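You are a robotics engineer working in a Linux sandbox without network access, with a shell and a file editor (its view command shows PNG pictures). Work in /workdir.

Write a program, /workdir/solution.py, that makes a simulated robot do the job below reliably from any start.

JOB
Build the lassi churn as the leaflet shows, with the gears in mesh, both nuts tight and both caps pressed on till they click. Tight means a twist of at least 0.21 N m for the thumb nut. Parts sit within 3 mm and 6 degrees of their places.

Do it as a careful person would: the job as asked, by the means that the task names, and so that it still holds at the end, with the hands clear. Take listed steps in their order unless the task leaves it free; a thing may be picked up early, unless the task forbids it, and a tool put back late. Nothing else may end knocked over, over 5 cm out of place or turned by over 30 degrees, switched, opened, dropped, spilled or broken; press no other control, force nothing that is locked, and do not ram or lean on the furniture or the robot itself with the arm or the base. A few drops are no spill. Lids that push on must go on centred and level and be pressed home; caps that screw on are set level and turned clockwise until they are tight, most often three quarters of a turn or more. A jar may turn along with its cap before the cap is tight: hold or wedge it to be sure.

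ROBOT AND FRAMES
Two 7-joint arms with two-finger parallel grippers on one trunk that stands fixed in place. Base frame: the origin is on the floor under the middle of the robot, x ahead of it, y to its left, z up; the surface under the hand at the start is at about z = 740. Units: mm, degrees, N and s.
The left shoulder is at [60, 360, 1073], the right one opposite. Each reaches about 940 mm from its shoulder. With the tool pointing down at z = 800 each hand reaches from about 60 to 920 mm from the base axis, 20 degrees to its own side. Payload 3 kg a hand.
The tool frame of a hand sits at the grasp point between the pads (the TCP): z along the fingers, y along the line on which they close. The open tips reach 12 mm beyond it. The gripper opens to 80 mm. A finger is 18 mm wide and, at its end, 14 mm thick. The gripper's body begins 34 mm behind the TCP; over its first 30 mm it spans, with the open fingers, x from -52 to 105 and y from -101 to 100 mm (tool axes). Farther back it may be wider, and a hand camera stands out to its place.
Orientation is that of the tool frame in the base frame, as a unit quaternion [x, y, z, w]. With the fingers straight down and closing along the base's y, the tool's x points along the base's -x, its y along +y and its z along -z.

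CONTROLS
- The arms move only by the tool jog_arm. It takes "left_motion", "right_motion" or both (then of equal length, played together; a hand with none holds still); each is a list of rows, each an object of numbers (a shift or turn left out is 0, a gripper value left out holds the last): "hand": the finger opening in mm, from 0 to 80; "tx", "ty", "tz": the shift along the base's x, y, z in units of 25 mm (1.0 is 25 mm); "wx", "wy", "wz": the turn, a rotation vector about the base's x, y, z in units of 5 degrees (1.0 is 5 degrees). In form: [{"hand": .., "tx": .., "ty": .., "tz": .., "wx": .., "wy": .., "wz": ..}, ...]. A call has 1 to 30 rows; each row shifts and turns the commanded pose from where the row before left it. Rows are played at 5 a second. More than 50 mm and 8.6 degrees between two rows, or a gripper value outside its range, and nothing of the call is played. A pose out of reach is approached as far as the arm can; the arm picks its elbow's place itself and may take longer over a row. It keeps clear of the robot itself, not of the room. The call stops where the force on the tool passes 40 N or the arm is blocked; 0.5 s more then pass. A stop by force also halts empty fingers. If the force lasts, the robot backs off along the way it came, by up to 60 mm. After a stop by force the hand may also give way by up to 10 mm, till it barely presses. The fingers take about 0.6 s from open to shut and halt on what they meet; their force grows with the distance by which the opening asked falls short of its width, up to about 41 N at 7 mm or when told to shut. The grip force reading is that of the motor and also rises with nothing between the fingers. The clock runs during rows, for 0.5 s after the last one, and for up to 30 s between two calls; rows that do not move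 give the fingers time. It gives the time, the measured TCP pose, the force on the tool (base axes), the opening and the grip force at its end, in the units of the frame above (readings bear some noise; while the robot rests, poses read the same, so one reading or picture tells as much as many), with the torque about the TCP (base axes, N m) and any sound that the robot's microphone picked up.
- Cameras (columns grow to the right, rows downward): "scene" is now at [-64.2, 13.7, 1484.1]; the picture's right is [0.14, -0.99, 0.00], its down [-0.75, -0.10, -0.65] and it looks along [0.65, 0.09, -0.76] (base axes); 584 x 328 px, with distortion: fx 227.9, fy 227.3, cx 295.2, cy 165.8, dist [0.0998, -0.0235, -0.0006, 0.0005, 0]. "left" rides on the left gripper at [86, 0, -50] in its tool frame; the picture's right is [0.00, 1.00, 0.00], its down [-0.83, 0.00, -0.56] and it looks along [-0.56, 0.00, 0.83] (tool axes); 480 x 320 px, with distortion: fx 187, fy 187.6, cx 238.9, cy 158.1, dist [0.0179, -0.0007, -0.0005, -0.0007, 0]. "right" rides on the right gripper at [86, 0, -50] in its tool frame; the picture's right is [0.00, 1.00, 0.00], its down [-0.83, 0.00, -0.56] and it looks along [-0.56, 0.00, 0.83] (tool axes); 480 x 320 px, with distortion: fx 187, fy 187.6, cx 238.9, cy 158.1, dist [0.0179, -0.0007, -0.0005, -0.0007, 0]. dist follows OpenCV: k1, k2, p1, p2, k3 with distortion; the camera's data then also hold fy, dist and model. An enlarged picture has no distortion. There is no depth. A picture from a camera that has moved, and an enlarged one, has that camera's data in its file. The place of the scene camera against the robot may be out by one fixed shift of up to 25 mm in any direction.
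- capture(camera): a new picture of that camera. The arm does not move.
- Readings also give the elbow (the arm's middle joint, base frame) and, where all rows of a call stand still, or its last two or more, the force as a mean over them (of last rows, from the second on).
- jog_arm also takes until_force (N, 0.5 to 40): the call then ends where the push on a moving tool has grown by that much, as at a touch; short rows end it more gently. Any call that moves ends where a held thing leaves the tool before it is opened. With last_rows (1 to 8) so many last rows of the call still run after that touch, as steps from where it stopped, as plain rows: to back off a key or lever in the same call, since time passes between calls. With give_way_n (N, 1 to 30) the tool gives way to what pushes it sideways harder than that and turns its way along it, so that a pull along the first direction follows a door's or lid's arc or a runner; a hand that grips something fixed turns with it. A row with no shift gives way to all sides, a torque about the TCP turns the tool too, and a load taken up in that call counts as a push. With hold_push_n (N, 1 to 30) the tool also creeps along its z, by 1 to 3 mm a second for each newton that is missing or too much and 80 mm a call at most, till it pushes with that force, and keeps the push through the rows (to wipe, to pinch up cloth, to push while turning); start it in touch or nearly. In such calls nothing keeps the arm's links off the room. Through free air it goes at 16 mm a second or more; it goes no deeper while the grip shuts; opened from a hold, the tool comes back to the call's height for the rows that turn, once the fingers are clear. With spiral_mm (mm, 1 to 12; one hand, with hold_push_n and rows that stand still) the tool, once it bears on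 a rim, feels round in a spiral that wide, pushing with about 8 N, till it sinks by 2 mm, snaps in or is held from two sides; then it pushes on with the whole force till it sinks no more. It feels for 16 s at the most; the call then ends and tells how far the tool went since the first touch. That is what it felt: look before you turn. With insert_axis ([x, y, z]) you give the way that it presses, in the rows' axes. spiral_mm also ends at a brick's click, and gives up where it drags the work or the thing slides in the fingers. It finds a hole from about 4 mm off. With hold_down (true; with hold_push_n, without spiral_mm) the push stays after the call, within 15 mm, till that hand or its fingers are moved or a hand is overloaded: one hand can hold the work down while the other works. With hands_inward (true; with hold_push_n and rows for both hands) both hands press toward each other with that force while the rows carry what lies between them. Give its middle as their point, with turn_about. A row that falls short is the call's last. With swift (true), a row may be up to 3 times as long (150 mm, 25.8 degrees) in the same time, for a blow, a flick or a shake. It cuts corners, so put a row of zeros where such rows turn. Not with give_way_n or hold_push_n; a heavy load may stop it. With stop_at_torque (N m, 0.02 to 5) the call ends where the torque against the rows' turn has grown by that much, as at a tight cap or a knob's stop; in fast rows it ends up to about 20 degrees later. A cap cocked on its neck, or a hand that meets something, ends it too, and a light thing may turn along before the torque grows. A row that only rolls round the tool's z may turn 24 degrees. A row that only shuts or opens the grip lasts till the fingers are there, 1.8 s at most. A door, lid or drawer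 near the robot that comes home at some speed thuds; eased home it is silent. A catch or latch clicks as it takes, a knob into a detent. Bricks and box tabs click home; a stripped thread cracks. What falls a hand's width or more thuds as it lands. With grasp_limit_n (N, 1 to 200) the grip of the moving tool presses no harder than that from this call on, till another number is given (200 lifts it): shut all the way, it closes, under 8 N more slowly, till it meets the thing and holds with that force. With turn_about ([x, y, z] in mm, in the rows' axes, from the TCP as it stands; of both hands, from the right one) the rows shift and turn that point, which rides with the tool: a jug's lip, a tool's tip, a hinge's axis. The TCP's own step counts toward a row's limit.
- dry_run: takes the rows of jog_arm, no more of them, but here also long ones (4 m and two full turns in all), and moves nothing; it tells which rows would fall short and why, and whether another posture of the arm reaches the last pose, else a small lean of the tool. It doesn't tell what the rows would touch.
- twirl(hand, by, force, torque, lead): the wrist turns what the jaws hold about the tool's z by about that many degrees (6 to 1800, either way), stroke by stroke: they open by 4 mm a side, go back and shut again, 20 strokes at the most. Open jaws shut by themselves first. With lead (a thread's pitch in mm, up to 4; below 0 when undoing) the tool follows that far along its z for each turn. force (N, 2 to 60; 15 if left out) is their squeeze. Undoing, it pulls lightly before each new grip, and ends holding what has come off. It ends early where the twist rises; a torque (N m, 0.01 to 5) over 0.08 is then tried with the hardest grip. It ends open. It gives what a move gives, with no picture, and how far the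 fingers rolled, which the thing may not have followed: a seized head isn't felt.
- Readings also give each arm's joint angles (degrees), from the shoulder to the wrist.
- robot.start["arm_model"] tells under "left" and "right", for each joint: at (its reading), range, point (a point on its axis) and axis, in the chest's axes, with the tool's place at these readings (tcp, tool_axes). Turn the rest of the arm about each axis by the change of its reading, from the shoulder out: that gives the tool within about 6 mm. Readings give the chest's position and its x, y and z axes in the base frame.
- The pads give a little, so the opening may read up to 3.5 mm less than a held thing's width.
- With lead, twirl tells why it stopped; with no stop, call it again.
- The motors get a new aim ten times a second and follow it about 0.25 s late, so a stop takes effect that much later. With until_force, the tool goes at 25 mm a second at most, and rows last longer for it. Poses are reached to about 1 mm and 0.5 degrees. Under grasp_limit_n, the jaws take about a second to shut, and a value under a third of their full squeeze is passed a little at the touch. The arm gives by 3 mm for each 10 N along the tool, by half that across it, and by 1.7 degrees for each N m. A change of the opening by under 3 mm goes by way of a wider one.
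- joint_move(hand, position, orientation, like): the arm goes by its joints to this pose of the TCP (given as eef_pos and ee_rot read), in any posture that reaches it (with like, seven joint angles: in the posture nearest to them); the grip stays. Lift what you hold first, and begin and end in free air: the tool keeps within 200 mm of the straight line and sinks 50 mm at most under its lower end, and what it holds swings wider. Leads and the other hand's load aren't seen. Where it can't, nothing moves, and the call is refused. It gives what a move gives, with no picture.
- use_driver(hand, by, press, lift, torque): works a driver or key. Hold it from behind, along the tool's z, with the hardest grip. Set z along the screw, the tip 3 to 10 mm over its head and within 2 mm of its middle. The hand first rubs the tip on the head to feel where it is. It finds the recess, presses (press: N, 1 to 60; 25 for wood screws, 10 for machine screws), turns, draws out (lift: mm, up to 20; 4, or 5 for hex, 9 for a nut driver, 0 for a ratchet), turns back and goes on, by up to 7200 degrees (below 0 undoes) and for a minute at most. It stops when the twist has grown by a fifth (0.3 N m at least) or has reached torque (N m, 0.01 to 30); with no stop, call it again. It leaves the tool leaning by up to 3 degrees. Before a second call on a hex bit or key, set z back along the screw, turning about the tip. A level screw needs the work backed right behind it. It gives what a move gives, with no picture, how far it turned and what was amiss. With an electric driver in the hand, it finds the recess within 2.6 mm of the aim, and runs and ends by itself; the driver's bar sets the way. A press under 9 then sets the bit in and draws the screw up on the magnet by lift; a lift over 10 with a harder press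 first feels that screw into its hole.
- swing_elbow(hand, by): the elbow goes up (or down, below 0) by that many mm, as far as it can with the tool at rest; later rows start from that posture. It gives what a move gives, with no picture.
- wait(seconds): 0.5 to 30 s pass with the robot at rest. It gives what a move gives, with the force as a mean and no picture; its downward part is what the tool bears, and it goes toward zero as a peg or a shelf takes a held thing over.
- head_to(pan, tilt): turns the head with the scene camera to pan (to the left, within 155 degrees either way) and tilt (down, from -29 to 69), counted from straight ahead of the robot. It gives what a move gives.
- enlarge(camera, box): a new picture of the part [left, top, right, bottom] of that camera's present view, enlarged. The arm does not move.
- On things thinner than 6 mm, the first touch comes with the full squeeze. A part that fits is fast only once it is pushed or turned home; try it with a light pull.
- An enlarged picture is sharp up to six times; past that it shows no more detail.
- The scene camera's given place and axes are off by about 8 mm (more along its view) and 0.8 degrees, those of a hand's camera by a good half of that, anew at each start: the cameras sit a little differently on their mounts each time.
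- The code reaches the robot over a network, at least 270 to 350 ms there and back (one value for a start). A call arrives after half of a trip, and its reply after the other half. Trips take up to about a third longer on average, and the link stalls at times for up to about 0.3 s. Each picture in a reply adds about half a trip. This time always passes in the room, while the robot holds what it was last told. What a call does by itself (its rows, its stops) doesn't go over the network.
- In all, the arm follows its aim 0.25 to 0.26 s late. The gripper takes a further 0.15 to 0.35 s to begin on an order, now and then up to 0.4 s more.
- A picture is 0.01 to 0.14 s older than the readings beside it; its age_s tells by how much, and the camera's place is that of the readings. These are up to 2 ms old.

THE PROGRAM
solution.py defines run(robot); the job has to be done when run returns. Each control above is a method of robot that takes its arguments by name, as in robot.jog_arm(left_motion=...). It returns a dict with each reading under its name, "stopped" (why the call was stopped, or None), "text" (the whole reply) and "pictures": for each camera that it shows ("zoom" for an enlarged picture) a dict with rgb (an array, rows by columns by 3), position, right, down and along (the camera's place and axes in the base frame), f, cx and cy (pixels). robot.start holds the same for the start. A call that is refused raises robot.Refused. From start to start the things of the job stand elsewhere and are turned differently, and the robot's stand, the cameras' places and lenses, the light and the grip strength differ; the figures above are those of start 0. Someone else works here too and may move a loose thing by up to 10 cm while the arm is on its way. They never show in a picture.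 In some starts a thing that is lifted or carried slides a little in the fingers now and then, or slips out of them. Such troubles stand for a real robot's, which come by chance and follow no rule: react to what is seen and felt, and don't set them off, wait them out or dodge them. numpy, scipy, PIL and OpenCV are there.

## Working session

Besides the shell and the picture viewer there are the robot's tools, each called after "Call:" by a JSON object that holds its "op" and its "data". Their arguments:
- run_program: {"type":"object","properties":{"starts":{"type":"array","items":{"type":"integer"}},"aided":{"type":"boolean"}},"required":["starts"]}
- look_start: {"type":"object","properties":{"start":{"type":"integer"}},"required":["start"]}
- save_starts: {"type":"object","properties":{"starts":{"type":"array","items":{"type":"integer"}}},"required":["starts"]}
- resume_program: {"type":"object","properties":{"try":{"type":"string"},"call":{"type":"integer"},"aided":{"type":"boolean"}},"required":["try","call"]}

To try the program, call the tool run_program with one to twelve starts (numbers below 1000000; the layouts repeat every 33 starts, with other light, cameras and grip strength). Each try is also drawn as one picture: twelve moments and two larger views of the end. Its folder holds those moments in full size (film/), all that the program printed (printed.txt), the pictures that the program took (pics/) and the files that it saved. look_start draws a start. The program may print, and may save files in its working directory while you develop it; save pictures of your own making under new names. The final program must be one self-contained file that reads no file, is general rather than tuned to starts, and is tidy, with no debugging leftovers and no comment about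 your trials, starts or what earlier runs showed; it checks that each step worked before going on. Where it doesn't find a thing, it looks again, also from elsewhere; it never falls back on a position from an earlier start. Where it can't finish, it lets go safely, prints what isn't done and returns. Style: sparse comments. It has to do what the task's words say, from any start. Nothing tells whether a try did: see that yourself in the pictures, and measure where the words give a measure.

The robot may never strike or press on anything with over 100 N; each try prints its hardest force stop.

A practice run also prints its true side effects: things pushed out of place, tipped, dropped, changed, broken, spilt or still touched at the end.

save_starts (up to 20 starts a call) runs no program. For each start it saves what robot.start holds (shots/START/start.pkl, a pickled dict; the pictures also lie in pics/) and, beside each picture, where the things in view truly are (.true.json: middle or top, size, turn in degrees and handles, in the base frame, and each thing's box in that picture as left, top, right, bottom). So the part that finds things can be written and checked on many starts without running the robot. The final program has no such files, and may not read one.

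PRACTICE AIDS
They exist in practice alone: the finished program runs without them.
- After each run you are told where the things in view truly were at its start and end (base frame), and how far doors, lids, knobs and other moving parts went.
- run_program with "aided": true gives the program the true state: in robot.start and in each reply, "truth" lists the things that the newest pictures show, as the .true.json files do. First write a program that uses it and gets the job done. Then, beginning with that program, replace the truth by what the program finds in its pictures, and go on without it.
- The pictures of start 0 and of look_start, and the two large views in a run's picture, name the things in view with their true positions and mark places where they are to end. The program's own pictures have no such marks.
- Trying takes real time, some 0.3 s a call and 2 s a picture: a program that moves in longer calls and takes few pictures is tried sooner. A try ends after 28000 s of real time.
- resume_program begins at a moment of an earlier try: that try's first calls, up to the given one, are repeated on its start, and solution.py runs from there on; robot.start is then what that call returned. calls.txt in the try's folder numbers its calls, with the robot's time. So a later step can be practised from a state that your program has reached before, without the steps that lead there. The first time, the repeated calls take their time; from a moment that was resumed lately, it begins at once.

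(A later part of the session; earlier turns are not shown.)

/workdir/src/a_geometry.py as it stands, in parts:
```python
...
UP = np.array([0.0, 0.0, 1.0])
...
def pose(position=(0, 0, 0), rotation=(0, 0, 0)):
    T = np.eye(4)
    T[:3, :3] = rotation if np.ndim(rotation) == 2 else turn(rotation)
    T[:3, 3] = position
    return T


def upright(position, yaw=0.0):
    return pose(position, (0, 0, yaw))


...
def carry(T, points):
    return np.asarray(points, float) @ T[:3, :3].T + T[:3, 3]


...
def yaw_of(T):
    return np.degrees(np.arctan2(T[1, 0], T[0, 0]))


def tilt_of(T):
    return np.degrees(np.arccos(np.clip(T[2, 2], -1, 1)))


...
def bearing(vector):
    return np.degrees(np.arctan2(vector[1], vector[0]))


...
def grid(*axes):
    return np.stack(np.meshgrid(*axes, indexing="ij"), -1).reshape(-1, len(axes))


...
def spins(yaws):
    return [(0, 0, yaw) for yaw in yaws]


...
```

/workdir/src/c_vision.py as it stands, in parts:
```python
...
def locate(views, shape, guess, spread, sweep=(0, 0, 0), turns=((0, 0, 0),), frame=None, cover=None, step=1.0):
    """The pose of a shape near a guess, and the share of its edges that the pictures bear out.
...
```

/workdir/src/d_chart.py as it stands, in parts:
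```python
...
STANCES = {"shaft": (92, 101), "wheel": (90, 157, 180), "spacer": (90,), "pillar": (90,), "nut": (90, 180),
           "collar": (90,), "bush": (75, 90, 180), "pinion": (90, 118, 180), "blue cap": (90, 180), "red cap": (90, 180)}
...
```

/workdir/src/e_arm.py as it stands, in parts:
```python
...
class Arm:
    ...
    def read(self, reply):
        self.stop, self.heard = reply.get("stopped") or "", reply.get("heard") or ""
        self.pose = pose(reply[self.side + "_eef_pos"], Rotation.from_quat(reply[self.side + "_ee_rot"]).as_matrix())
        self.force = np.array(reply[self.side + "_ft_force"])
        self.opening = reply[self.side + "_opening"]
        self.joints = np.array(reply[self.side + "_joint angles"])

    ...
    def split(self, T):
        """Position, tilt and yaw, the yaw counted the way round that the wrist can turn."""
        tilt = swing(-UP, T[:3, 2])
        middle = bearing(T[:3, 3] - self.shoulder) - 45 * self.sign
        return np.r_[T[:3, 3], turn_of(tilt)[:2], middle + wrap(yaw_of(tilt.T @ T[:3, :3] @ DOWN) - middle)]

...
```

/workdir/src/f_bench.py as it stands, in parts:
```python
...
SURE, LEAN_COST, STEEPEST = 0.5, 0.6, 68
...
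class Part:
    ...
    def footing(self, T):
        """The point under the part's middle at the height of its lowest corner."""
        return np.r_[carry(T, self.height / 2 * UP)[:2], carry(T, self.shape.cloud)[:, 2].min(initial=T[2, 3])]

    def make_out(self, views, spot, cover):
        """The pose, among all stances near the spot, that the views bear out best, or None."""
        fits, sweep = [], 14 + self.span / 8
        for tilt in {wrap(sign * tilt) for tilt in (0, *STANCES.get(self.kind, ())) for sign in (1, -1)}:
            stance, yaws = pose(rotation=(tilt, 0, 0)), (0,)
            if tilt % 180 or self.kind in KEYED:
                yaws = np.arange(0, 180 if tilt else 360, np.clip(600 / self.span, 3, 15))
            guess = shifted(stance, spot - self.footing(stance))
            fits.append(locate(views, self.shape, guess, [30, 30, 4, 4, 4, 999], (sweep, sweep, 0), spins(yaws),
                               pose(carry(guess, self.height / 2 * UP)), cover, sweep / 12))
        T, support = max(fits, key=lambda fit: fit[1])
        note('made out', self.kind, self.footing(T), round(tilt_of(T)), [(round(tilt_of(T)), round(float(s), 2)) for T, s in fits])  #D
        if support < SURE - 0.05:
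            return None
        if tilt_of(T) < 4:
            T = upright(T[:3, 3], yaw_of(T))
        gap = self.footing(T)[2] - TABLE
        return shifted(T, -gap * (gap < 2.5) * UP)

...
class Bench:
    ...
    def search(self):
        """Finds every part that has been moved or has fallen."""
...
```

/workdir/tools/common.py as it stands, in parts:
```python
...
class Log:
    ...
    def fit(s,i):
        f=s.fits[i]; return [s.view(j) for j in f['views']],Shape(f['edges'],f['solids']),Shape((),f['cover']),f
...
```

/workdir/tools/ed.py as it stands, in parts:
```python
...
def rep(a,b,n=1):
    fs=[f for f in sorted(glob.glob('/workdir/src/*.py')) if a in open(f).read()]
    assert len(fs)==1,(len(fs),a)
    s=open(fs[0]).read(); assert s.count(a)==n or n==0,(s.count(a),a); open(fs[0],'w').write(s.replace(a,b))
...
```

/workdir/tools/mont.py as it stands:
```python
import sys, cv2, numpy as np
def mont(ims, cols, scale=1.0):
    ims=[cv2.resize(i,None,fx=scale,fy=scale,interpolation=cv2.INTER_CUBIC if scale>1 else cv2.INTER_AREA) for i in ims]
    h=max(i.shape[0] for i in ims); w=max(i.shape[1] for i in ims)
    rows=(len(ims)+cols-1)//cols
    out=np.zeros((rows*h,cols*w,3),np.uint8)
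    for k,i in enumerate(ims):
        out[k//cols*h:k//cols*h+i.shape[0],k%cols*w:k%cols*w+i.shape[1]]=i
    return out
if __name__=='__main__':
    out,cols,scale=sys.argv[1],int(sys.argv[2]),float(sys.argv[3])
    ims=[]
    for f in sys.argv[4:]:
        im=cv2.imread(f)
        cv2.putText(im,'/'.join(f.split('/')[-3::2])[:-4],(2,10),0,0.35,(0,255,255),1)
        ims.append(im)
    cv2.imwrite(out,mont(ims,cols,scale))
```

View /workdir/view/a.png

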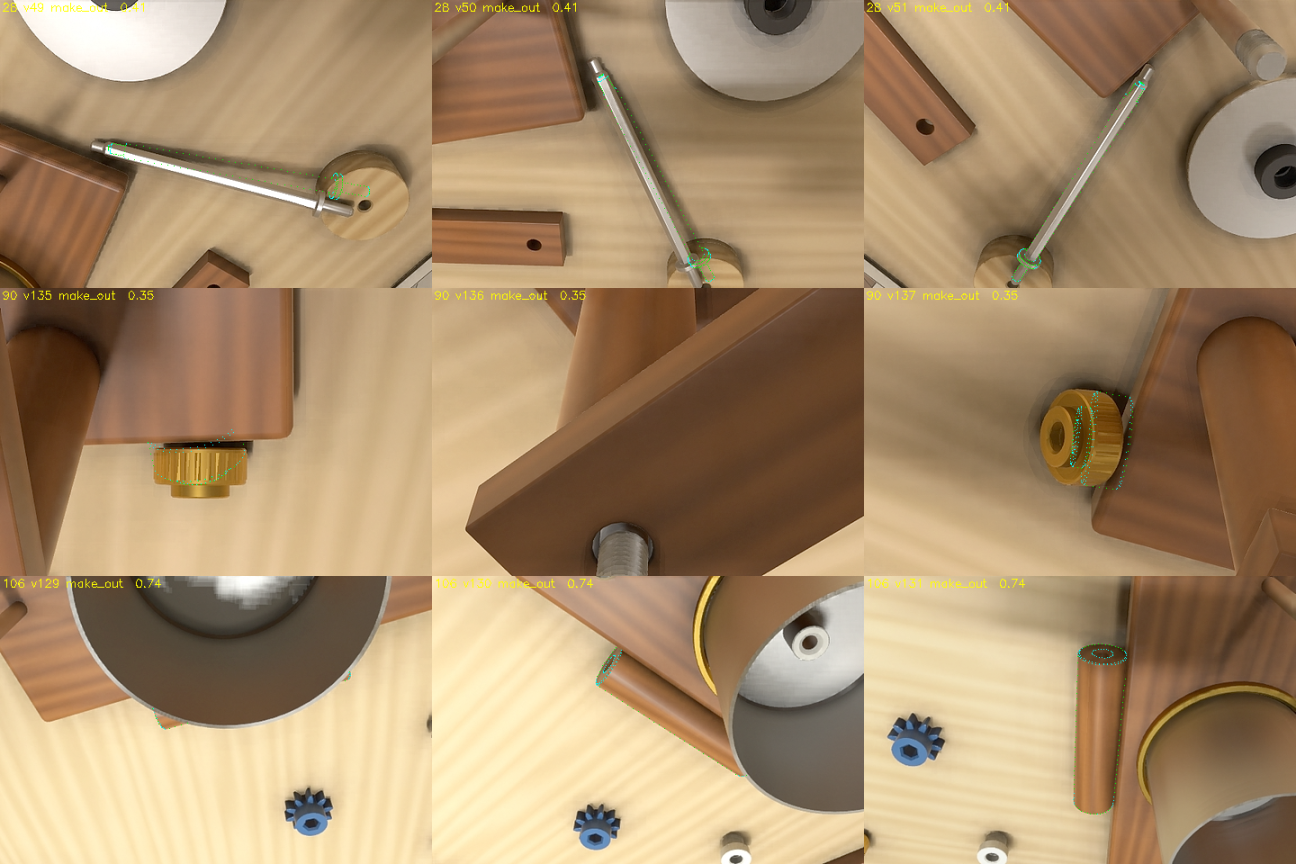

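```bash
cd /workdir && cat src/c_vision.py | sed -n 1,135p; grep -n "STANCES" -A2 src/d_chart.py | head -8; cat tools/common.py | head -40
```

```text
# ---------------------------------------------------------------- fitting shapes to pictures

MOUNT = pose((86.5, 0, -50.4), turn((0, -34.18, 0)) @ turn((0, 0, 90)))


def sample(image, pixels):
    flat = np.ascontiguousarray(pixels, np.float32).reshape(-1, pixels.shape[-2], 2)
    return cv2.remap(image, flat, None, cv2.INTER_LINEAR).reshape(pixels.shape[:-1] + image.shape[2:])


def blur(image, sigma):
    return cv2.GaussianBlur(image, (0, 0), sigma)


class View:
    """An enlarged picture of a hand camera, with the poses of the tool and the camera."""

    def __init__(self, picture, mount, opening):
        self.rgb = picture["rgb"]
        self.f, self.centre = picture["f"], np.array([picture["cx"], picture["cy"]])
        self.size = np.array(self.rgb.shape[1::-1])
        axes = Rotation.from_matrix(np.c_[picture["right"], picture["down"], picture["along"]]).as_matrix()
        self.tool = pose(picture["position"], axes) @ inverse(MOUNT)
        self.camera = self.tool @ mount
        self.fingers = fingers(round(opening)).placed(self.tool)
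        self.tensors = {}

    def pixels(self, local):
        return self.f * local[..., :2] / np.maximum(local[..., 2:], 1.0) + self.centre

    def project(self, points):
        return self.pixels(carry(inverse(self.camera), points))

    def contains(self, pixels, margin=4):
        return ((pixels > margin) & (pixels < self.size - 1 - margin)).all(-1)

    def tensor(self, sigma):
        """Colour gradient tensor in units of the picture's grain, with shadow edges played down."""
        if sigma not in self.tensors:
            image = blur(self.rgb.astype(np.float32), sigma)
            around = blur(image, 2 * sigma + 2) + 8
            level = length(around)[..., None]
            hue = around / level
            gx, gy = ((g - 0.6 * hue * (g * hue).sum(2, keepdims=True)) / np.sqrt(level)
                      for g in np.gradient(image, axis=(1, 0)))
            xx, yy, xy = (gx * gx).sum(2), (gy * gy).sum(2), (gx * gy).sum(2)
            grain = 4 * np.median(xx + yy) + (0.03 / sigma) ** 2
            self.tensors[sigma] = (np.dstack([xx + yy, xx - yy, 2 * xy]) / grain).astype(np.float32)
        return self.tensors[sigma]


class Trace:
    """The edges of a shape as one view should show them."""

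    def __init__(self, view, shape, to_camera, cover=None):
        points, tangents, weight = shape.outline(inverse(to_camera)[:3, 3], cover)
        pixels = view.pixels(carry(to_camera, points))
        along = view.pixels(carry(to_camera, points + 0.1 * tangents)) - pixels
        self.scale = view.f / np.median(carry(to_camera, shape.edges[:, :3])[:, 2])
        keep = view.contains(pixels)
        self.view, self.points, self.pixels = view, points[keep], pixels[keep]
        self.weight = (weight * np.minimum(10 * length(along) / self.scale, 1))[keep]
        self.normals = unit(along[keep])[:, ::-1] * [1, -1]
        nx, ny = self.normals.T
        self.double = np.c_[nx * nx - ny * ny, 2 * nx * ny]

    def agreement(self, pixels, sigma):
        """How well the picture's edges run along the trace when it is drawn at these pixels."""
        t = sample(self.view.tensor(sigma), pixels)
        return (t[..., 1:] * self.double).sum(-1) / (t[..., 0] + 1) @ self.weight

    def snap(self, reach):
        """The offset to the nearest strong edge across each sample, and the trust in it."""
        steps = np.arange(-reach - 1, reach + 1.01, 0.5)
        t = sample(self.view.tensor(1.2), self.pixels[:, None] + steps[:, None] * self.normals[:, None])
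        across = np.sqrt(np.maximum((t[..., 1:] * self.double[:, None]).sum(-1), 0))
        left, middle, right = across[:, :-2], across[:, 1:-1], across[:, 2:]
        merit = np.sqrt(middle) * np.exp(-(steps[1:-1] / reach) ** 2) * ((middle > left) & (middle >= right))
        best = np.arange(len(merit)), merit.argmax(1)
        a, b, c = left[best], middle[best], right[best]
        offset = steps[1:-1][best[1]] + np.clip(0.25 * (c - a) / (2 * b - a - c + 1e-6), -0.5, 0.5)
        return offset, (merit[best] > 0) * b * b / (t[:, 1:-1, 0][best] + 1)


def settle(shots, place, spread, x=None, reaches=(1.6, 1.0, 0.6, 0.4, 0.4)):
    """Adjusts x until the shapes, put before their cameras by place(x), lie on the pictures' edges."""
    spread = np.asarray(spread, float)
    x = np.zeros(len(spread)) if x is None else np.array(x, float)
    free = np.flatnonzero(spread)
    support = 0.0
    for reach in reaches:
        now = place(x)
        nudged = [place(x + 0.01 * np.eye(len(x))[k]) for k in free]
        normal, pull = np.diag(spread[free] ** -2), -x[free] / spread[free] ** 2
        found = total = 0.0
        for k, (view, shape, cover) in enumerate(shots):
            trace = Trace(view, shape, now[k], cover)
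            if len(trace.points) < 8:
                continue
            window = max(reach * trace.scale, 2.0 + reach)
            offset, trust = trace.snap(window)
            moved = np.array([view.pixels(carry(T[k], trace.points)) for T in nudged]) - trace.pixels
            slope = (moved * trace.normals).sum(-1).T / 0.01
            weight = 0.15 * trace.weight * trust / (1 + (2.5 * offset / window) ** 2)
            normal += slope.T * weight @ slope
            pull += slope.T * weight @ offset
            found += trace.weight @ (trust * (abs(offset) < 0.7 * window))
            total += trace.weight.sum()
        x[free] += np.linalg.solve(normal, pull)
        support = found / max(total, 15)
    return x, support


def locate(views, shape, guess, spread, sweep=(0, 0, 0), turns=((0, 0, 0),), frame=None, cover=None, step=1.0):
    """The pose of a shape near a guess, and the share of its edges that the pictures bear out.

    The shifts within sweep and the given turns are tried first, in the axes of frame and about its origin.
    """
    frame = pose(guess[:3, 3]) if frame is None else frame
    local = inverse(frame) @ guess
    to_cameras = [inverse(view.camera) @ frame for view in views]
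    covers = [view.fingers + (cover or Shape()) for view in views]
    offsets = grid(*(np.linspace(-s, s, 2 * round(s / step) + 1) for s in sweep))

    def place(x):
        return [T @ pose(x[:3], x[3:]) @ local for T in to_cameras]

    def shots(x):
        back = inverse(frame @ pose(x[:3], x[3:]) @ local)
        return [(view, shape, hidden.placed(back)) for view, hidden in zip(views, covers)]

    tries = []
    for rotation in turns:
        x = np.r_[0, 0, 0, rotation]
        score, total = np.zeros(len(offsets)), 1e-6
40:STANCES = {"shaft": (92, 101), "wheel": (90, 157, 180), "spacer": (90,), "pillar": (90,), "nut": (90, 180),
41-           "collar": (90,), "bush": (75, 90, 180), "pinion": (90, 118, 180), "blue cap": (90, 180), "red cap": (90, 180)}
42-LEAFLET = 420.0
--
126:        elif kind in STANCES:
127-            match = np.exp(-2 * look.mismatch(self.layer(12)[..., :3]))
128-            fallen = blur(match, max(look.spread, look.height / 2) / 2.2 / self.STEP)
import sys,glob,pickle,time,os
sys.path.insert(0,'/workdir/tools')
from mont import mont
for f in sorted(glob.glob('/workdir/src/*.py')): exec(compile(open(f).read(),f,'exec'))
np.set_printoptions(precision=2,suppress=True,linewidth=200)
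def overlay(view,shape,T,cover=None,text='',gain=1.3,im=None):
    if im is None: im=np.clip(255*(view.rgb[...,::-1]/255.)**(1/gain),0,255).astype(np.uint8).copy()
    c=(view.fingers+(cover or Shape())).placed(inverse(T)) if cover is not False else None
    tr=Trace(view,shape,inverse(view.camera)@T,c)
    for p,w in zip(tr.pixels,tr.weight): im[int(round(p[1])),int(round(p[0]))]=(0,255,0) if w>.7 else (255,255,0)
    cv2.putText(im,text,(2,12),0,.42,(0,255,255))
    return im
def xmount(x): return MOUNT@pose(x[:3],x[3:])
M0={'right':xmount(np.array([3.882,3.984,1.295,-0.543,-0.359,0.236])),'left':xmount(np.array([-2.231,-4.016,2.617,0.474,0.021,-0.053]))}
def padcal(E,side):
    vs=[View(e['pic'],MOUNT,80) for e in E if e['side']==side and e['tag'] in('padl','padr')]
    for v in vs: v.camera=MOUNT; v.fingers=Shape()
    T,s=locate(vs,open_pads(),np.eye(4),[8,8,8,.3,.3,.3],(16,14,16),step=1.5)
    return inverse(T)@MOUNT
def survey_views(d):
    E=pickle.load(open(d+'/pics.pkl','rb'))
    M={s:padcal(E,s) for s in('left','right')}
    return [View(e['pic'],M[e['side']],80) for e in E if e['tag']=='survey'],E
NAMES={'churn base':'base','churn pot':'pot','churn shaft':'shaft','paddle wheel':'wheel','paddle spacer':'spacer','pot lid':'lid','pillar':'pillar','bridge':'bridge','shaft bush':'bush','axle collar':'collar','small gear':'pinion','crank gear':'crank','thumb nut':'nut'}
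def truths(E):
    out={}
    for e in E:
        for t in e.get('truth') or []:
            if t['name'] in NAMES and not any(k[0]==NAMES[t['name']] and abs(k[1]-t['centre'][0])+abs(k[2]-t['centre'][1])<8 for k in out): out[(NAMES[t['name']],*t['centre'][:2])]=t['yaw']
    return out
def surveys():
    for d,(ps,tr) in pickle.load(open('/workdir/view/surveys.pkl','rb')).items():
        yield d,[View(p,m,80) for p,m in ps],tr
def note(*a,**k): pass
class Log:
    def __init__(s,d):
        s.d=d=d if '/' in d else glob.glob(f'/workdir/runs/{d}')[0]; s.L=pickle.load(open(d+'/log.pkl','rb')); s.fits=s.L['fits']
        s.files=sorted(glob.glob(d+'/pics/*_zoom.png'),key=lambda f:int(os.path.basename(f).split('_')[0]))[-len(s.L['views']):]
    def view(s,i):
        e=s.L['views'][i]; v=View(dict(e['pic'],rgb=cv2.imread(s.files[i])[...,::-1].copy()),e['mount'],e['opening']); v.e=e; return v
```

```bash
cd /workdir && sed -n 135,168p src/c_vision.py; sed -n 40,60p tools/common.py; cat > /tmp/mo.py <<'E'
exec(open('/workdir/tools/common.py').read())
G=Log('022_start14')
vs,sh,cov,f=G.fit(30); print(f.keys())
T=f['T']; c=carry(T,79.5*UP)
for k in range(2):
    T,s=locate(vs,sh,T,[30,30,4,4,4,999],(8,8,4),spins(np.arange(-8,8.1,1.)),pose(carry(T,79.5*UP)),cov,1.3)
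    print(carry(T,79.5*UP),yaw_of(T),tilt_of(T),s)
E
OMP_NUM_THREADS=1 python3 /tmp/mo.py
```

```text
        score, total = np.zeros(len(offsets)), 1e-6
        for (view, _, hidden), T, to_camera in zip(shots(x), place(x), to_cameras):
            trace = Trace(view, shape, T, hidden)
            if len(trace.points) >= 8:
                pixels = view.pixels(carry(T, trace.points) + (offsets @ to_camera[:3, :3].T)[:, None])
                score += trace.agreement(pixels, 1.2 * max(1, round(trace.scale * step / 3.5)))
                total += trace.weight.sum()
        tries.append((score.max() / total, np.r_[offsets[score.argmax()], rotation]))
    tries.sort(key=lambda entry: -entry[0])
    x, support = max((settle(shots(x), place, spread, x) for _, x in tries[:2]), key=lambda entry: entry[1])
    return frame @ pose(x[:3], x[3:]) @ local, support


def fit_mount(mount, pad_views, ring_views, place):
    """The camera's pose on the hand and the place of the base's ring that suit all views, and their support."""
    pads, first = open_pads(), inverse(MOUNT) @ mount
    rings = [locate([view], RING, pose(place), [9, 9, 3, 0, 0, 0], (12, 12, 0))[0] for view in ring_views]
    seen = [inverse(mount)] * 2 + [inverse(view.camera) @ ring for view, ring in zip(ring_views, rings)]
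    points = [(0, -45, 0), (0, 45, 0)] + [(0, 0, BOARD)] * len(rings)

    def before_camera(x):
        back = inverse(MOUNT @ pose(x[:3], x[3:6]))
        return [back] * 2 + [back @ inverse(view.tool) @ pose(place + x[6:]) for view in ring_views]

    def misfit(x):
        rays = [unit(carry(a, point)) - unit(carry(b, point)) for a, b, point in zip(before_camera(x), seen, points)]
        return np.r_[1000 * np.ravel(rays), x / spread]

    spread = np.array([8, 8, 8, 0.4, 0.4, 0.4, 8, 8, 1.5])
    x = least_squares(misfit, np.r_[first[:3, 3], turn_of(first), 0, 0, 0]).x
    shots = [(view, pads, None) for view in pad_views]
    shots += [(view, RING, view.fingers.placed(pose(-place))) for view in ring_views]
    x, support = settle(shots, before_camera, spread, x, (1.0, 0.8, 0.5, 0.4, 0.4))
    return MOUNT @ pose(x[:3], x[3:6]), place + x[6:], support
        e=s.L['views'][i]; v=View(dict(e['pic'],rgb=cv2.imread(s.files[i])[...,::-1].copy()),e['mount'],e['opening']); v.e=e; return v
    def fit(s,i):
        f=s.fits[i]; return [s.view(j) for j in f['views']],Shape(f['edges'],f['solids']),Shape((),f['cover']),f
def dimfit(fn,m,groups,reaches=(4,3,2,1.2,.8,.5,.4),msig=5):
    """groups: (views,T,spread,cover); fits shape dims m and the poses"""
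    m0=m=np.array(m,float); X=np.zeros((len(groups),6)); n=len(m)
    for reach in reaches:
        sh=fn(m); dP=[(fn(m+.01*np.eye(n)[k]).edges[:,:3]-sh.edges[:,:3])/.01 for k in range(n)]
        from scipy.spatial import cKDTree; tree=cKDTree(sh.edges[:,:3])
        sig=np.concatenate([np.zeros(n)+msig]+[np.maximum(g[2],1e-4) for g in groups]); N=np.diag(sig**-2.); b=-np.r_[m-m0,X.ravel()]/sig**2; sup=[]
        for gi,(views,T0,spread,cover) in enumerate(groups):
            P=lambda x:pose(T0[:3,3]+x[:3],turn(x[3:])@T0[:3,:3])
            for v in views:
                C=inverse(v.camera); T=C@P(X[gi]); tr=Trace(v,sh,T,(v.fingers+(cover or Shape())).placed(inverse(P(X[gi]))))
                if len(tr.points)<8: continue
                idx=tree.query(tr.points)[1]; w=max(reach*tr.scale,2+reach); off,tru=tr.snap(w)
                J=[v.pixels(carry(T,tr.points+.01*d[idx])) for d in dP]+[v.pixels(carry(C@P(X[gi]+.01*e),tr.points)) for e in np.eye(6)]
                J=((np.array(J)-tr.pixels)*tr.normals).sum(-1).T/.01; W=.15*tr.weight*tru/(1+(2.5*off/w)**2); ii=np.r_[0:n,n+6*gi:n+6*gi+6]
                N[np.ix_(ii,ii)]+=J.T*W@J; b[ii]+=J.T*W@off; sup.append(tr.weight@(tru*(abs(off)<.7*w))/tr.weight.sum())
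        d=np.linalg.solve(N,b); m=m+d[:n]; X+=d[n:].reshape(-1,6)
    print('m',m,'+-',np.sqrt(np.diag(np.linalg.inv(N)))[:n],'support',np.round(np.mean(sup),2),np.round(np.min(sup),2)); return m,X
dict_keys(['tag', 'views', 'edges', 'solids', 'guess', 'T', 's', 'cover', 'args', 'step'])
[676.54 346.29 753.18] 111.87064321284844 100.39013331715752 0.6302284743037018
[676.44 346.19 753.36] 111.9950247002383 100.41471306479838 0.6346687409502315
```

```bash
cd /workdir && cat tools/ed.py && cp -r src bak/src_0100 && cat > /tmp/p1.py <<'E'
exec(open('/workdir/tools/ed.py').read())
rep('f_bench','''        fits, sweep = [], 14 + self.span / 8
''','''        fits, sweep, step, spread = [], 14 + self.span / 8, np.clip(600 / self.span, 3, 15), [30, 30, 4, 4, 4, 999]
''')
rep('f_bench','''np.arange(0, 180 if tilt else 360, np.clip(600 / self.span, 3, 15))''','''np.arange(0, 180 if tilt else 360, step)''')
rep('f_bench','''guess, [30, 30, 4, 4, 4, 999], (sweep, sweep, 0), spins(yaws),''','''guess, spread, (sweep, sweep, 0), spins(yaws),''')
rep('f_bench','''        T, support = max(fits, key=lambda fit: fit[1])
        note('made out\'''','''        fits.sort(key=lambda fit: -fit[1])
        for T, _ in fits[:3] * (fits[0][1] < SURE + 0.1 and self.kind in STANCES):
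            frame = upright(carry(T, self.height / 2 * UP), bearing(T[:3, 2]))
            tilts = step * grid((0,), range(-2, 3), np.arange(-2, 2.1, 0.5))
            fits.append(locate(views, self.shape, T, spread, (8, 8, 4), tilts, frame, cover, 1.3))
        T, support = max(fits, key=lambda fit: fit[1])
        note('made out\'''')
E
python3 /tmp/p1.py; cat > /tmp/mo.py <<'E'
exec(open('/workdir/tools/common.py').read())
import re
def note(*a,**k):
    global last; last=a
for run in sys.argv[1:]:
    G=Log(run); txt=open(G.d+'/notes.txt').read().splitlines(); seen=set()
    for i,l in enumerate(txt):
        m=re.match(r'\[(\d+) .*made out (\w+(?: cap)?) \[(.*?)\] (\d+) (.*)',l)
        if not m: continue
        ids=[]; j=i-1
        while 'make_out' in txt[j]: ids.append(int(re.search(r'fit(\d+)',txt[j])[1])); j-=1
        old=max(s for _,s in eval(m[5]))
        key=(m[2],tuple(np.round(np.array(m[3].split(),float)[:2]/8)))
        if old>=0.6 or key in seen: continue
        seen.add(key)
        vs,sh,cov,f=G.fit(ids[-1]); p=Part(m[2],0,0); spot=p.footing(f['guess']); t=time.time()
        T=p.make_out(vs,spot,cov)
        print(run,m[1],m[2],'old',m[3],m[4],old,'new',last[2],last[3],last[4][-3:],round(time.time()-t,1),flush=True)
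E
(OMP_NUM_THREADS=1 python3 /tmp/mo.py 022_start14 022_start2 022_start3 > /tmp/o1 2>&1 & OMP_NUM_THREADS=1 python3 /tmp/mo.py 022_start4 022_start6 022_start7 022_start17 022_start19 > /tmp/o2 2>&1; wait); cat /tmp/o1 /tmp/o2 | sed 's/  */ /g' | cut -c5-170
```

```text
import glob
def rep(a,b,n=1):
    fs=[f for f in sorted(glob.glob('/workdir/src/*.py')) if a in open(f).read()]
    assert len(fs)==1,(len(fs),a)
    s=open(fs[0]).read(); assert s.count(a)==n or n==0,(s.count(a),a); open(fs[0],'w').write(s.replace(a,b))
def redef(name,new):
    """replace the def (function or method) of that name"""
    import re
    hits=[(f,m) for f in sorted(glob.glob('/workdir/src/*.py')) for m in re.finditer(r'^( *)def '+name+r'\(',open(f).read(),re.M)]
    assert len(hits)==1,(name,len(hits))
    f,m=hits[0]; s=open(f).read(); ind=len(m.group(1))
    e=re.compile(r'\n+(?= {0,%d}\S)|\n*\Z'%ind).search(s,m.end())
    new=new.strip('\n')
    open(f,'w').write(s[:m.start()]+new+s[e.start():] if new else s[:m.start()].rstrip('\n')+s[e.start():])
start14 94 shaft old 629.3 326.2 738. 94 0.39 new [629.34 326.18 737.98] 94 [(101, 0.25), (99, 0.33), (94, 0.39)] 4.6
start14 100 shaft old 674.3 347.9 740.1 100 0.42 new [674.25 347.89 740.06] 100 [(101, 0.23), (100, 0.42), (92, 0.19)] 5.0
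start14 106 shaft old 761.4 540.6 735.3 93 0.17 new [761.37 540.57 735.31] 93 [(102, 0.14), (101, 0.12), (93, 0.17)] 6.2
start14 141 shaft old 627.7 325.6 737.5 94 0.41 new [627.75 325.64 737.48] 94 [(102, 0.27), (101, 0.34), (94, 0.41)] 5.9
start14 147 shaft old 808.5 540.8 736. 92 0.2 new [808.5 540.76 736.04] 92 [(100, 0.18), (101, 0.17), (92, 0.2)] 6.6
start14 311 nut old 641.3 35.5 740. 91 0.35 new [641.29 35.54 739.98] 91 [(88, 0.34), (178, 0.18), (91, 0.35)] 1.0
start14 317 nut old 644.5 26.3 740.4 90 0.32 new [644.49 26.33 740.35] 90 [(91, 0.32), (179, 0.24), (90, 0.32)] 1.1
start14 352 nut old 644.8 32.8 740. 1 0.41 new [644.78 32.76 739.96] 1 [(91, 0.31), (179, 0.21), (91, 0.3)] 0.9
start14 358 nut old 642.8 43.4 761.2 89 0.27 new [642.81 43.43 761.24] 89 [(89, 0.17), (179, 0.2), (89, 0.27)] 0.9
start14 398 nut old 643.2 25.4 740.9 90 0.32 new [643.23 25.44 740.92] 90 [(90, 0.32), (177, 0.24), (91, 0.3)] 1.0
start14 446 nut old 746.4 364.4 739.2 87 0.26 new [746.38 364.41 739.19] 87 [(87, 0.26), (179, 0.17), (89, 0.26)] 0.9
start14 486 nut old 550.2 -387.6 739.4 1 0.31 new [ 550.17 -387.56 739.39] 1 [(91, 0.21), (177, 0.22), (87, 0.27)] 1.0
start14 492 nut old 671.5 -410.4 740.6 1 0.3 new [ 671.53 -410.36 740.63] 1 [(90, 0.22), (178, 0.26), (88, 0.21)] 1.0
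start2 94 shaft old 704.4 321.1 735. 103 0.47 new [704.42 321.07 735. ] 103 [(101, 0.39), (103, 0.47), (93, 0.33)] 7.0
start2 135 shaft old 479.9 400.8 739.6 91 0.56 new [479.93 400.76 739.59] 91 [(100, 0.42), (99, 0.31), (91, 0.56)] 6.5
start3 115 shaft old 697.6 347.1 739.8 91 0.51 new [697.58 347.13 739.76] 91 [(101, 0.32), (103, 0.31), (91, 0.51)] 6.6
start4 94 shaft old 666.5 291.6 740.4 100 0.49 new [666.46 291.59 740.44] 100 [(100, 0.22), (100, 0.49), (92, 0.27)] 4.9
start4 113 shaft old 702.5 427.9 739.7 91 0.51 new [702.54 427.85 739.7 ] 91 [(100, 0.21), (100, 0.32), (90, 0.25)] 5.5
start4 631 pinion old 244.8 552.6 739.9 111 0.18 new [244.79 552.6 739.92] 111 [(180, 0.1), (111, 0.18), (90, 0.14)] 2.8
start4 641 pinion old 203.5 547.9 740.6 90 0.15 new [203.46 547.85 740.57] 90 [(180, 0.08), (117, 0.08), (90, 0.15)] 3.0
start4 649 pinion old 578.3 579. 740.6 88 0.19 new [578.3 579.03 740.62] 88 [(179, 0.08), (118, 0.13), (88, 0.19)] 3.1
start6 94 shaft old 735.5 314.1 739.3 101 0.48 new [735.54 314.07 739.35] 101 [(101, 0.48), (101, 0.3), (91, 0.4)] 6.9
start6 116 shaft old 435.7 325.4 738.8 92 0.56 new [435.66 325.42 738.83] 92 [(100, 0.22), (100, 0.34), (91, 0.4)] 6.9
start6 150 shaft old 479.4 -12.3 738.8 92 0.45 new [479.42 -12.33 738.83] 92 [(100, 0.34), (101, 0.28), (92, 0.45)] 7.0
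start6 241 shaft old 480.4 -135.3 738.5 92 0.57 new [ 480.38 -135.3 738.47] 92 [(102, 0.25), (100, 0.4), (91, 0.33)] 7.2
start7 96 shaft old 637.4 374.4 738.6 92 0.58 new [637.43 374.38 738.56] 92 [(101, 0.25), (100, 0.4), (91, 0.34)] 6.8
start7 223 shaft old 637.8 355.2 740.1 92 0.52 new [637.82 355.24 740.12] 92 [(102, 0.35), (102, 0.33), (92, 0.52)] 7.1
start7 263 shaft old 638. 358. 739.9 92 0.47 new [638.04 358.02 739.9 ] 92 [(101, 0.3), (101, 0.3), (92, 0.47)] 6.9
start7 399 pillar old 641.7 358.6 740.3 1 0.39 new [641.66 358.58 740.32] 1 [(1, 0.39), (90, 0.21), (90, 0.21)] 1.9
start7 405 pillar old 654. 399.9 740.3 90 0.16 new [653.96 399.93 740.25] 90 [(1, 0.16), (90, 0.16), (90, 0.16)] 2.0
start7 411 pillar old 682.4 368.4 739.4 90 0.22 new [682.42 368.44 739.39] 90 [(1, 0.16), (90, 0.22), (90, 0.22)] 1.9
start7 473 pillar old 659. 384.4 740.1 1 0.19 new [658.96 384.42 740.09] 1 [(1, 0.19), (90, 0.14), (91, 0.16)] 1.9
start7 479 pillar old 651.3 360.2 739.9 1 0.23 new [651.27 360.19 739.9 ] 1 [(1, 0.23), (89, 0.17), (91, 0.17)] 1.9
start7 517 pillar old 320.4 166.2 755.4 91 0.31 new [320.36 166.18 755.39] 91 [(1, 0.26), (88, 0.3), (91, 0.31)] 1.9
start17 98 shaft old 656.7 228.1 740.1 99 0.56 new [656.68 228.15 740.15] 99 [(100, 0.29), (99, 0.56), (92, 0.31)] 6.4
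start17 127 shaft old 456.7 340.8 742.4 91 0.44 new [456.68 340.83 742.37] 91 [(101, 0.27), (100, 0.29), (91, 0.44)] 7.3
start17 239 shaft old 460.9 336.2 739.2 92 0.58 new [460.9 336.19 739.18] 92 [(101, 0.34), (100, 0.34), (92, 0.58)] 6.5
start17 281 shaft old 459.8 338.6 738.9 92 0.58 new [459.83 338.61 738.9 ] 92 [(101, 0.36), (100, 0.31), (92, 0.58)] 7.5
start17 371 pillar old 328.5 46.3 761.5 90 0.31 new [328.5 46.25 761.45] 90 [(1, 0.27), (90, 0.31), (90, 0.3)] 1.9
start17 377 pillar old 322.9 3.4 739.8 1 0.2 new [322.94 3.4 739.81] 1 [(1, 0.2), (88, 0.15), (92, 0.15)] 1.9
start17 388 pillar old 874.1 352.4 737.5 90 0.17 new [874.11 352.38 737.46] 90 [(0, 0.07), (90, 0.17), (90, 0.17)] 1.7
start19 122 shaft old 439.9 387.9 738.9 92 0.57 new [439.89 387.87 738.89] 92 [(101, 0.26), (101, 0.35), (92, 0.32)] 6.9Traceback (most recent call last):
  File "/tmp/p1.py", line 2, in <module>
    rep('f_bench','''        fits, sweep = [], 14 + self.span / 8
    ~~~^^^^^^^^^^^^^^^^^^^^^^^^^^^^^^^^^^^^^^^^^^^^^^^^^^^^^^^^^^
    ''','''        fits, sweep, step, spread = [], 14 + self.span / 8, np.clip(600 / self.span, 3, 15), [30, 30, 4, 4, 4, 999]
    ^^^^^^^^^^^^^^^^^^^^^^^^^^^^^^^^^^^^^^^^^^^^^^^^^^^^^^^^^^^^^^^^^^^^^^^^^^^^^^^^^^^^^^^^^^^^^^^^^^^^^^^^^^^^^^^^^^^^^^^^^^
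    ''')
    ^^^^
  File "<string>", line 4, in rep
AssertionError: (0, 'f_bench')
```

```bash
cd /workdir && sed -i "s/rep('f_bench',/rep(/" /tmp/p1.py && python3 /tmp/p1.py && sed -i "s/print(run,m\[1\],m\[2\],'old',m\[3\],m\[4\],old,'new',last\[2\],last\[3\],last\[4\]\[-3:\],round(time.time()-t,1),flush=True)/print(run[9:],m[1],m[2],m[4],old,'->',last[3],max(s for _,s in last[4]),np.round(last[2]-np.array(m[3].split(),float)).astype(int),round(last[2][2],1),flush=True)/" /tmp/mo.py && (OMP_NUM_THREADS=1 python3 /tmp/mo.py 022_start14 022_start2 022_start3 022_start4 > /tmp/o1 2>&1 & OMP_NUM_THREADS=1 python3 /tmp/mo.py 022_start6 022_start7 022_start17 022_start19 > /tmp/o2 2>&1; wait); cat /tmp/o1 /tmp/o2 | sed 's/  */ /g'
```

```text
14 94 shaft 94 0.39 -> 94 0.39 [0 0 0] 738.0
14 100 shaft 100 0.42 -> 100 0.62 [ 2 -2 -2] 738.1
14 106 shaft 93 0.17 -> 92 0.17 [ 2 0 -1] 733.9
14 141 shaft 94 0.41 -> 99 0.44 [25 11 -2] 735.3
14 147 shaft 92 0.2 -> 104 0.23 [-60 -72 -4] 731.7
14 311 nut 91 0.35 -> 118 0.75 [ 1 -7 0] 740.3
14 317 nut 90 0.32 -> 65 0.73 [-2 6 -1] 739.5
14 352 nut 1 0.41 -> 116 0.74 [-2 -4 0] 740.0
14 358 nut 89 0.27 -> 116 0.38 [-1 -2 0] 760.7
14 398 nut 90 0.32 -> 65 0.73 [-1 7 -1] 740.0
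14 446 nut 87 0.26 -> 115 0.29 [25 22 3] 741.7
14 486 nut 1 0.31 -> 1 0.31 [0 0 0] 739.4
14 492 nut 1 0.3 -> 1 0.3 [0 0 0] 740.6
2 94 shaft 103 0.47 -> 98 0.63 [-1 0 7] 742.1
2 135 shaft 91 0.56 -> 91 0.56 [0 0 0] 739.6
3 115 shaft 91 0.51 -> 92 0.65 [ 1 2 -1] 739.2
4 94 shaft 100 0.49 -> 100 0.56 [ 1 -1 -2] 738.3
4 113 shaft 91 0.51 -> 94 0.58 [ 1 0 -6] 733.4
4 631 pinion 111 0.18 -> 70 0.26 [-12 21 -3] 736.4
4 641 pinion 90 0.15 -> 84 0.24 [16 30 -4] 736.7
4 649 pinion 88 0.19 -> 102 0.2 [ 4 -23 0] 740.6
6 94 shaft 101 0.48 -> 99 0.69 [0 0 1] 740.6
6 116 shaft 92 0.56 -> 92 0.67 [ 2 -1 0] 739.3
6 150 shaft 92 0.45 -> 92 0.67 [ 0 -3 -1] 737.6
6 241 shaft 92 0.57 -> 93 0.58 [-1 -1 0] 738.1
7 96 shaft 92 0.58 -> 92 0.65 [ 1 -1 1] 739.8
7 223 shaft 92 0.52 -> 92 0.66 [ 1 1 -1] 739.3
7 263 shaft 92 0.47 -> 92 0.67 [ 1 1 -2] 738.4
7 399 pillar 1 0.39 -> 2 0.47 [0 0 3] 743.2
7 405 pillar 90 0.16 -> 2 0.17 [ 21 -19 2] 742.0
7 411 pillar 90 0.22 -> 1 0.38 [-40 -9 3] 742.2
7 473 pillar 1 0.19 -> 2 0.24 [ 0 0 -4] 736.2
7 479 pillar 1 0.23 -> 2 0.47 [-10 -1 7] 746.7
7 517 pillar 91 0.31 -> 91 0.37 [-1 1 -2] 753.4
17 98 shaft 99 0.56 -> 99 0.63 [0 0 0] 740.2
17 127 shaft 91 0.44 -> 92 0.57 [ 3 0 -3] 739.1
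17 239 shaft 92 0.58 -> 92 0.62 [0 0 0] 739.1
17 281 shaft 92 0.58 -> 92 0.62 [0 0 0] 739.3
17 371 pillar 90 0.31 -> 94 0.35 [-2 0 -6] 755.6
17 377 pillar 1 0.2 -> 1 0.2 [0 0 0] 739.8
17 388 pillar 90 0.17 -> 89 0.17 [ 1 0 -2] 735.6
19 122 shaft 92 0.57 -> 91 0.58 [-1 0 0] 738.9
```

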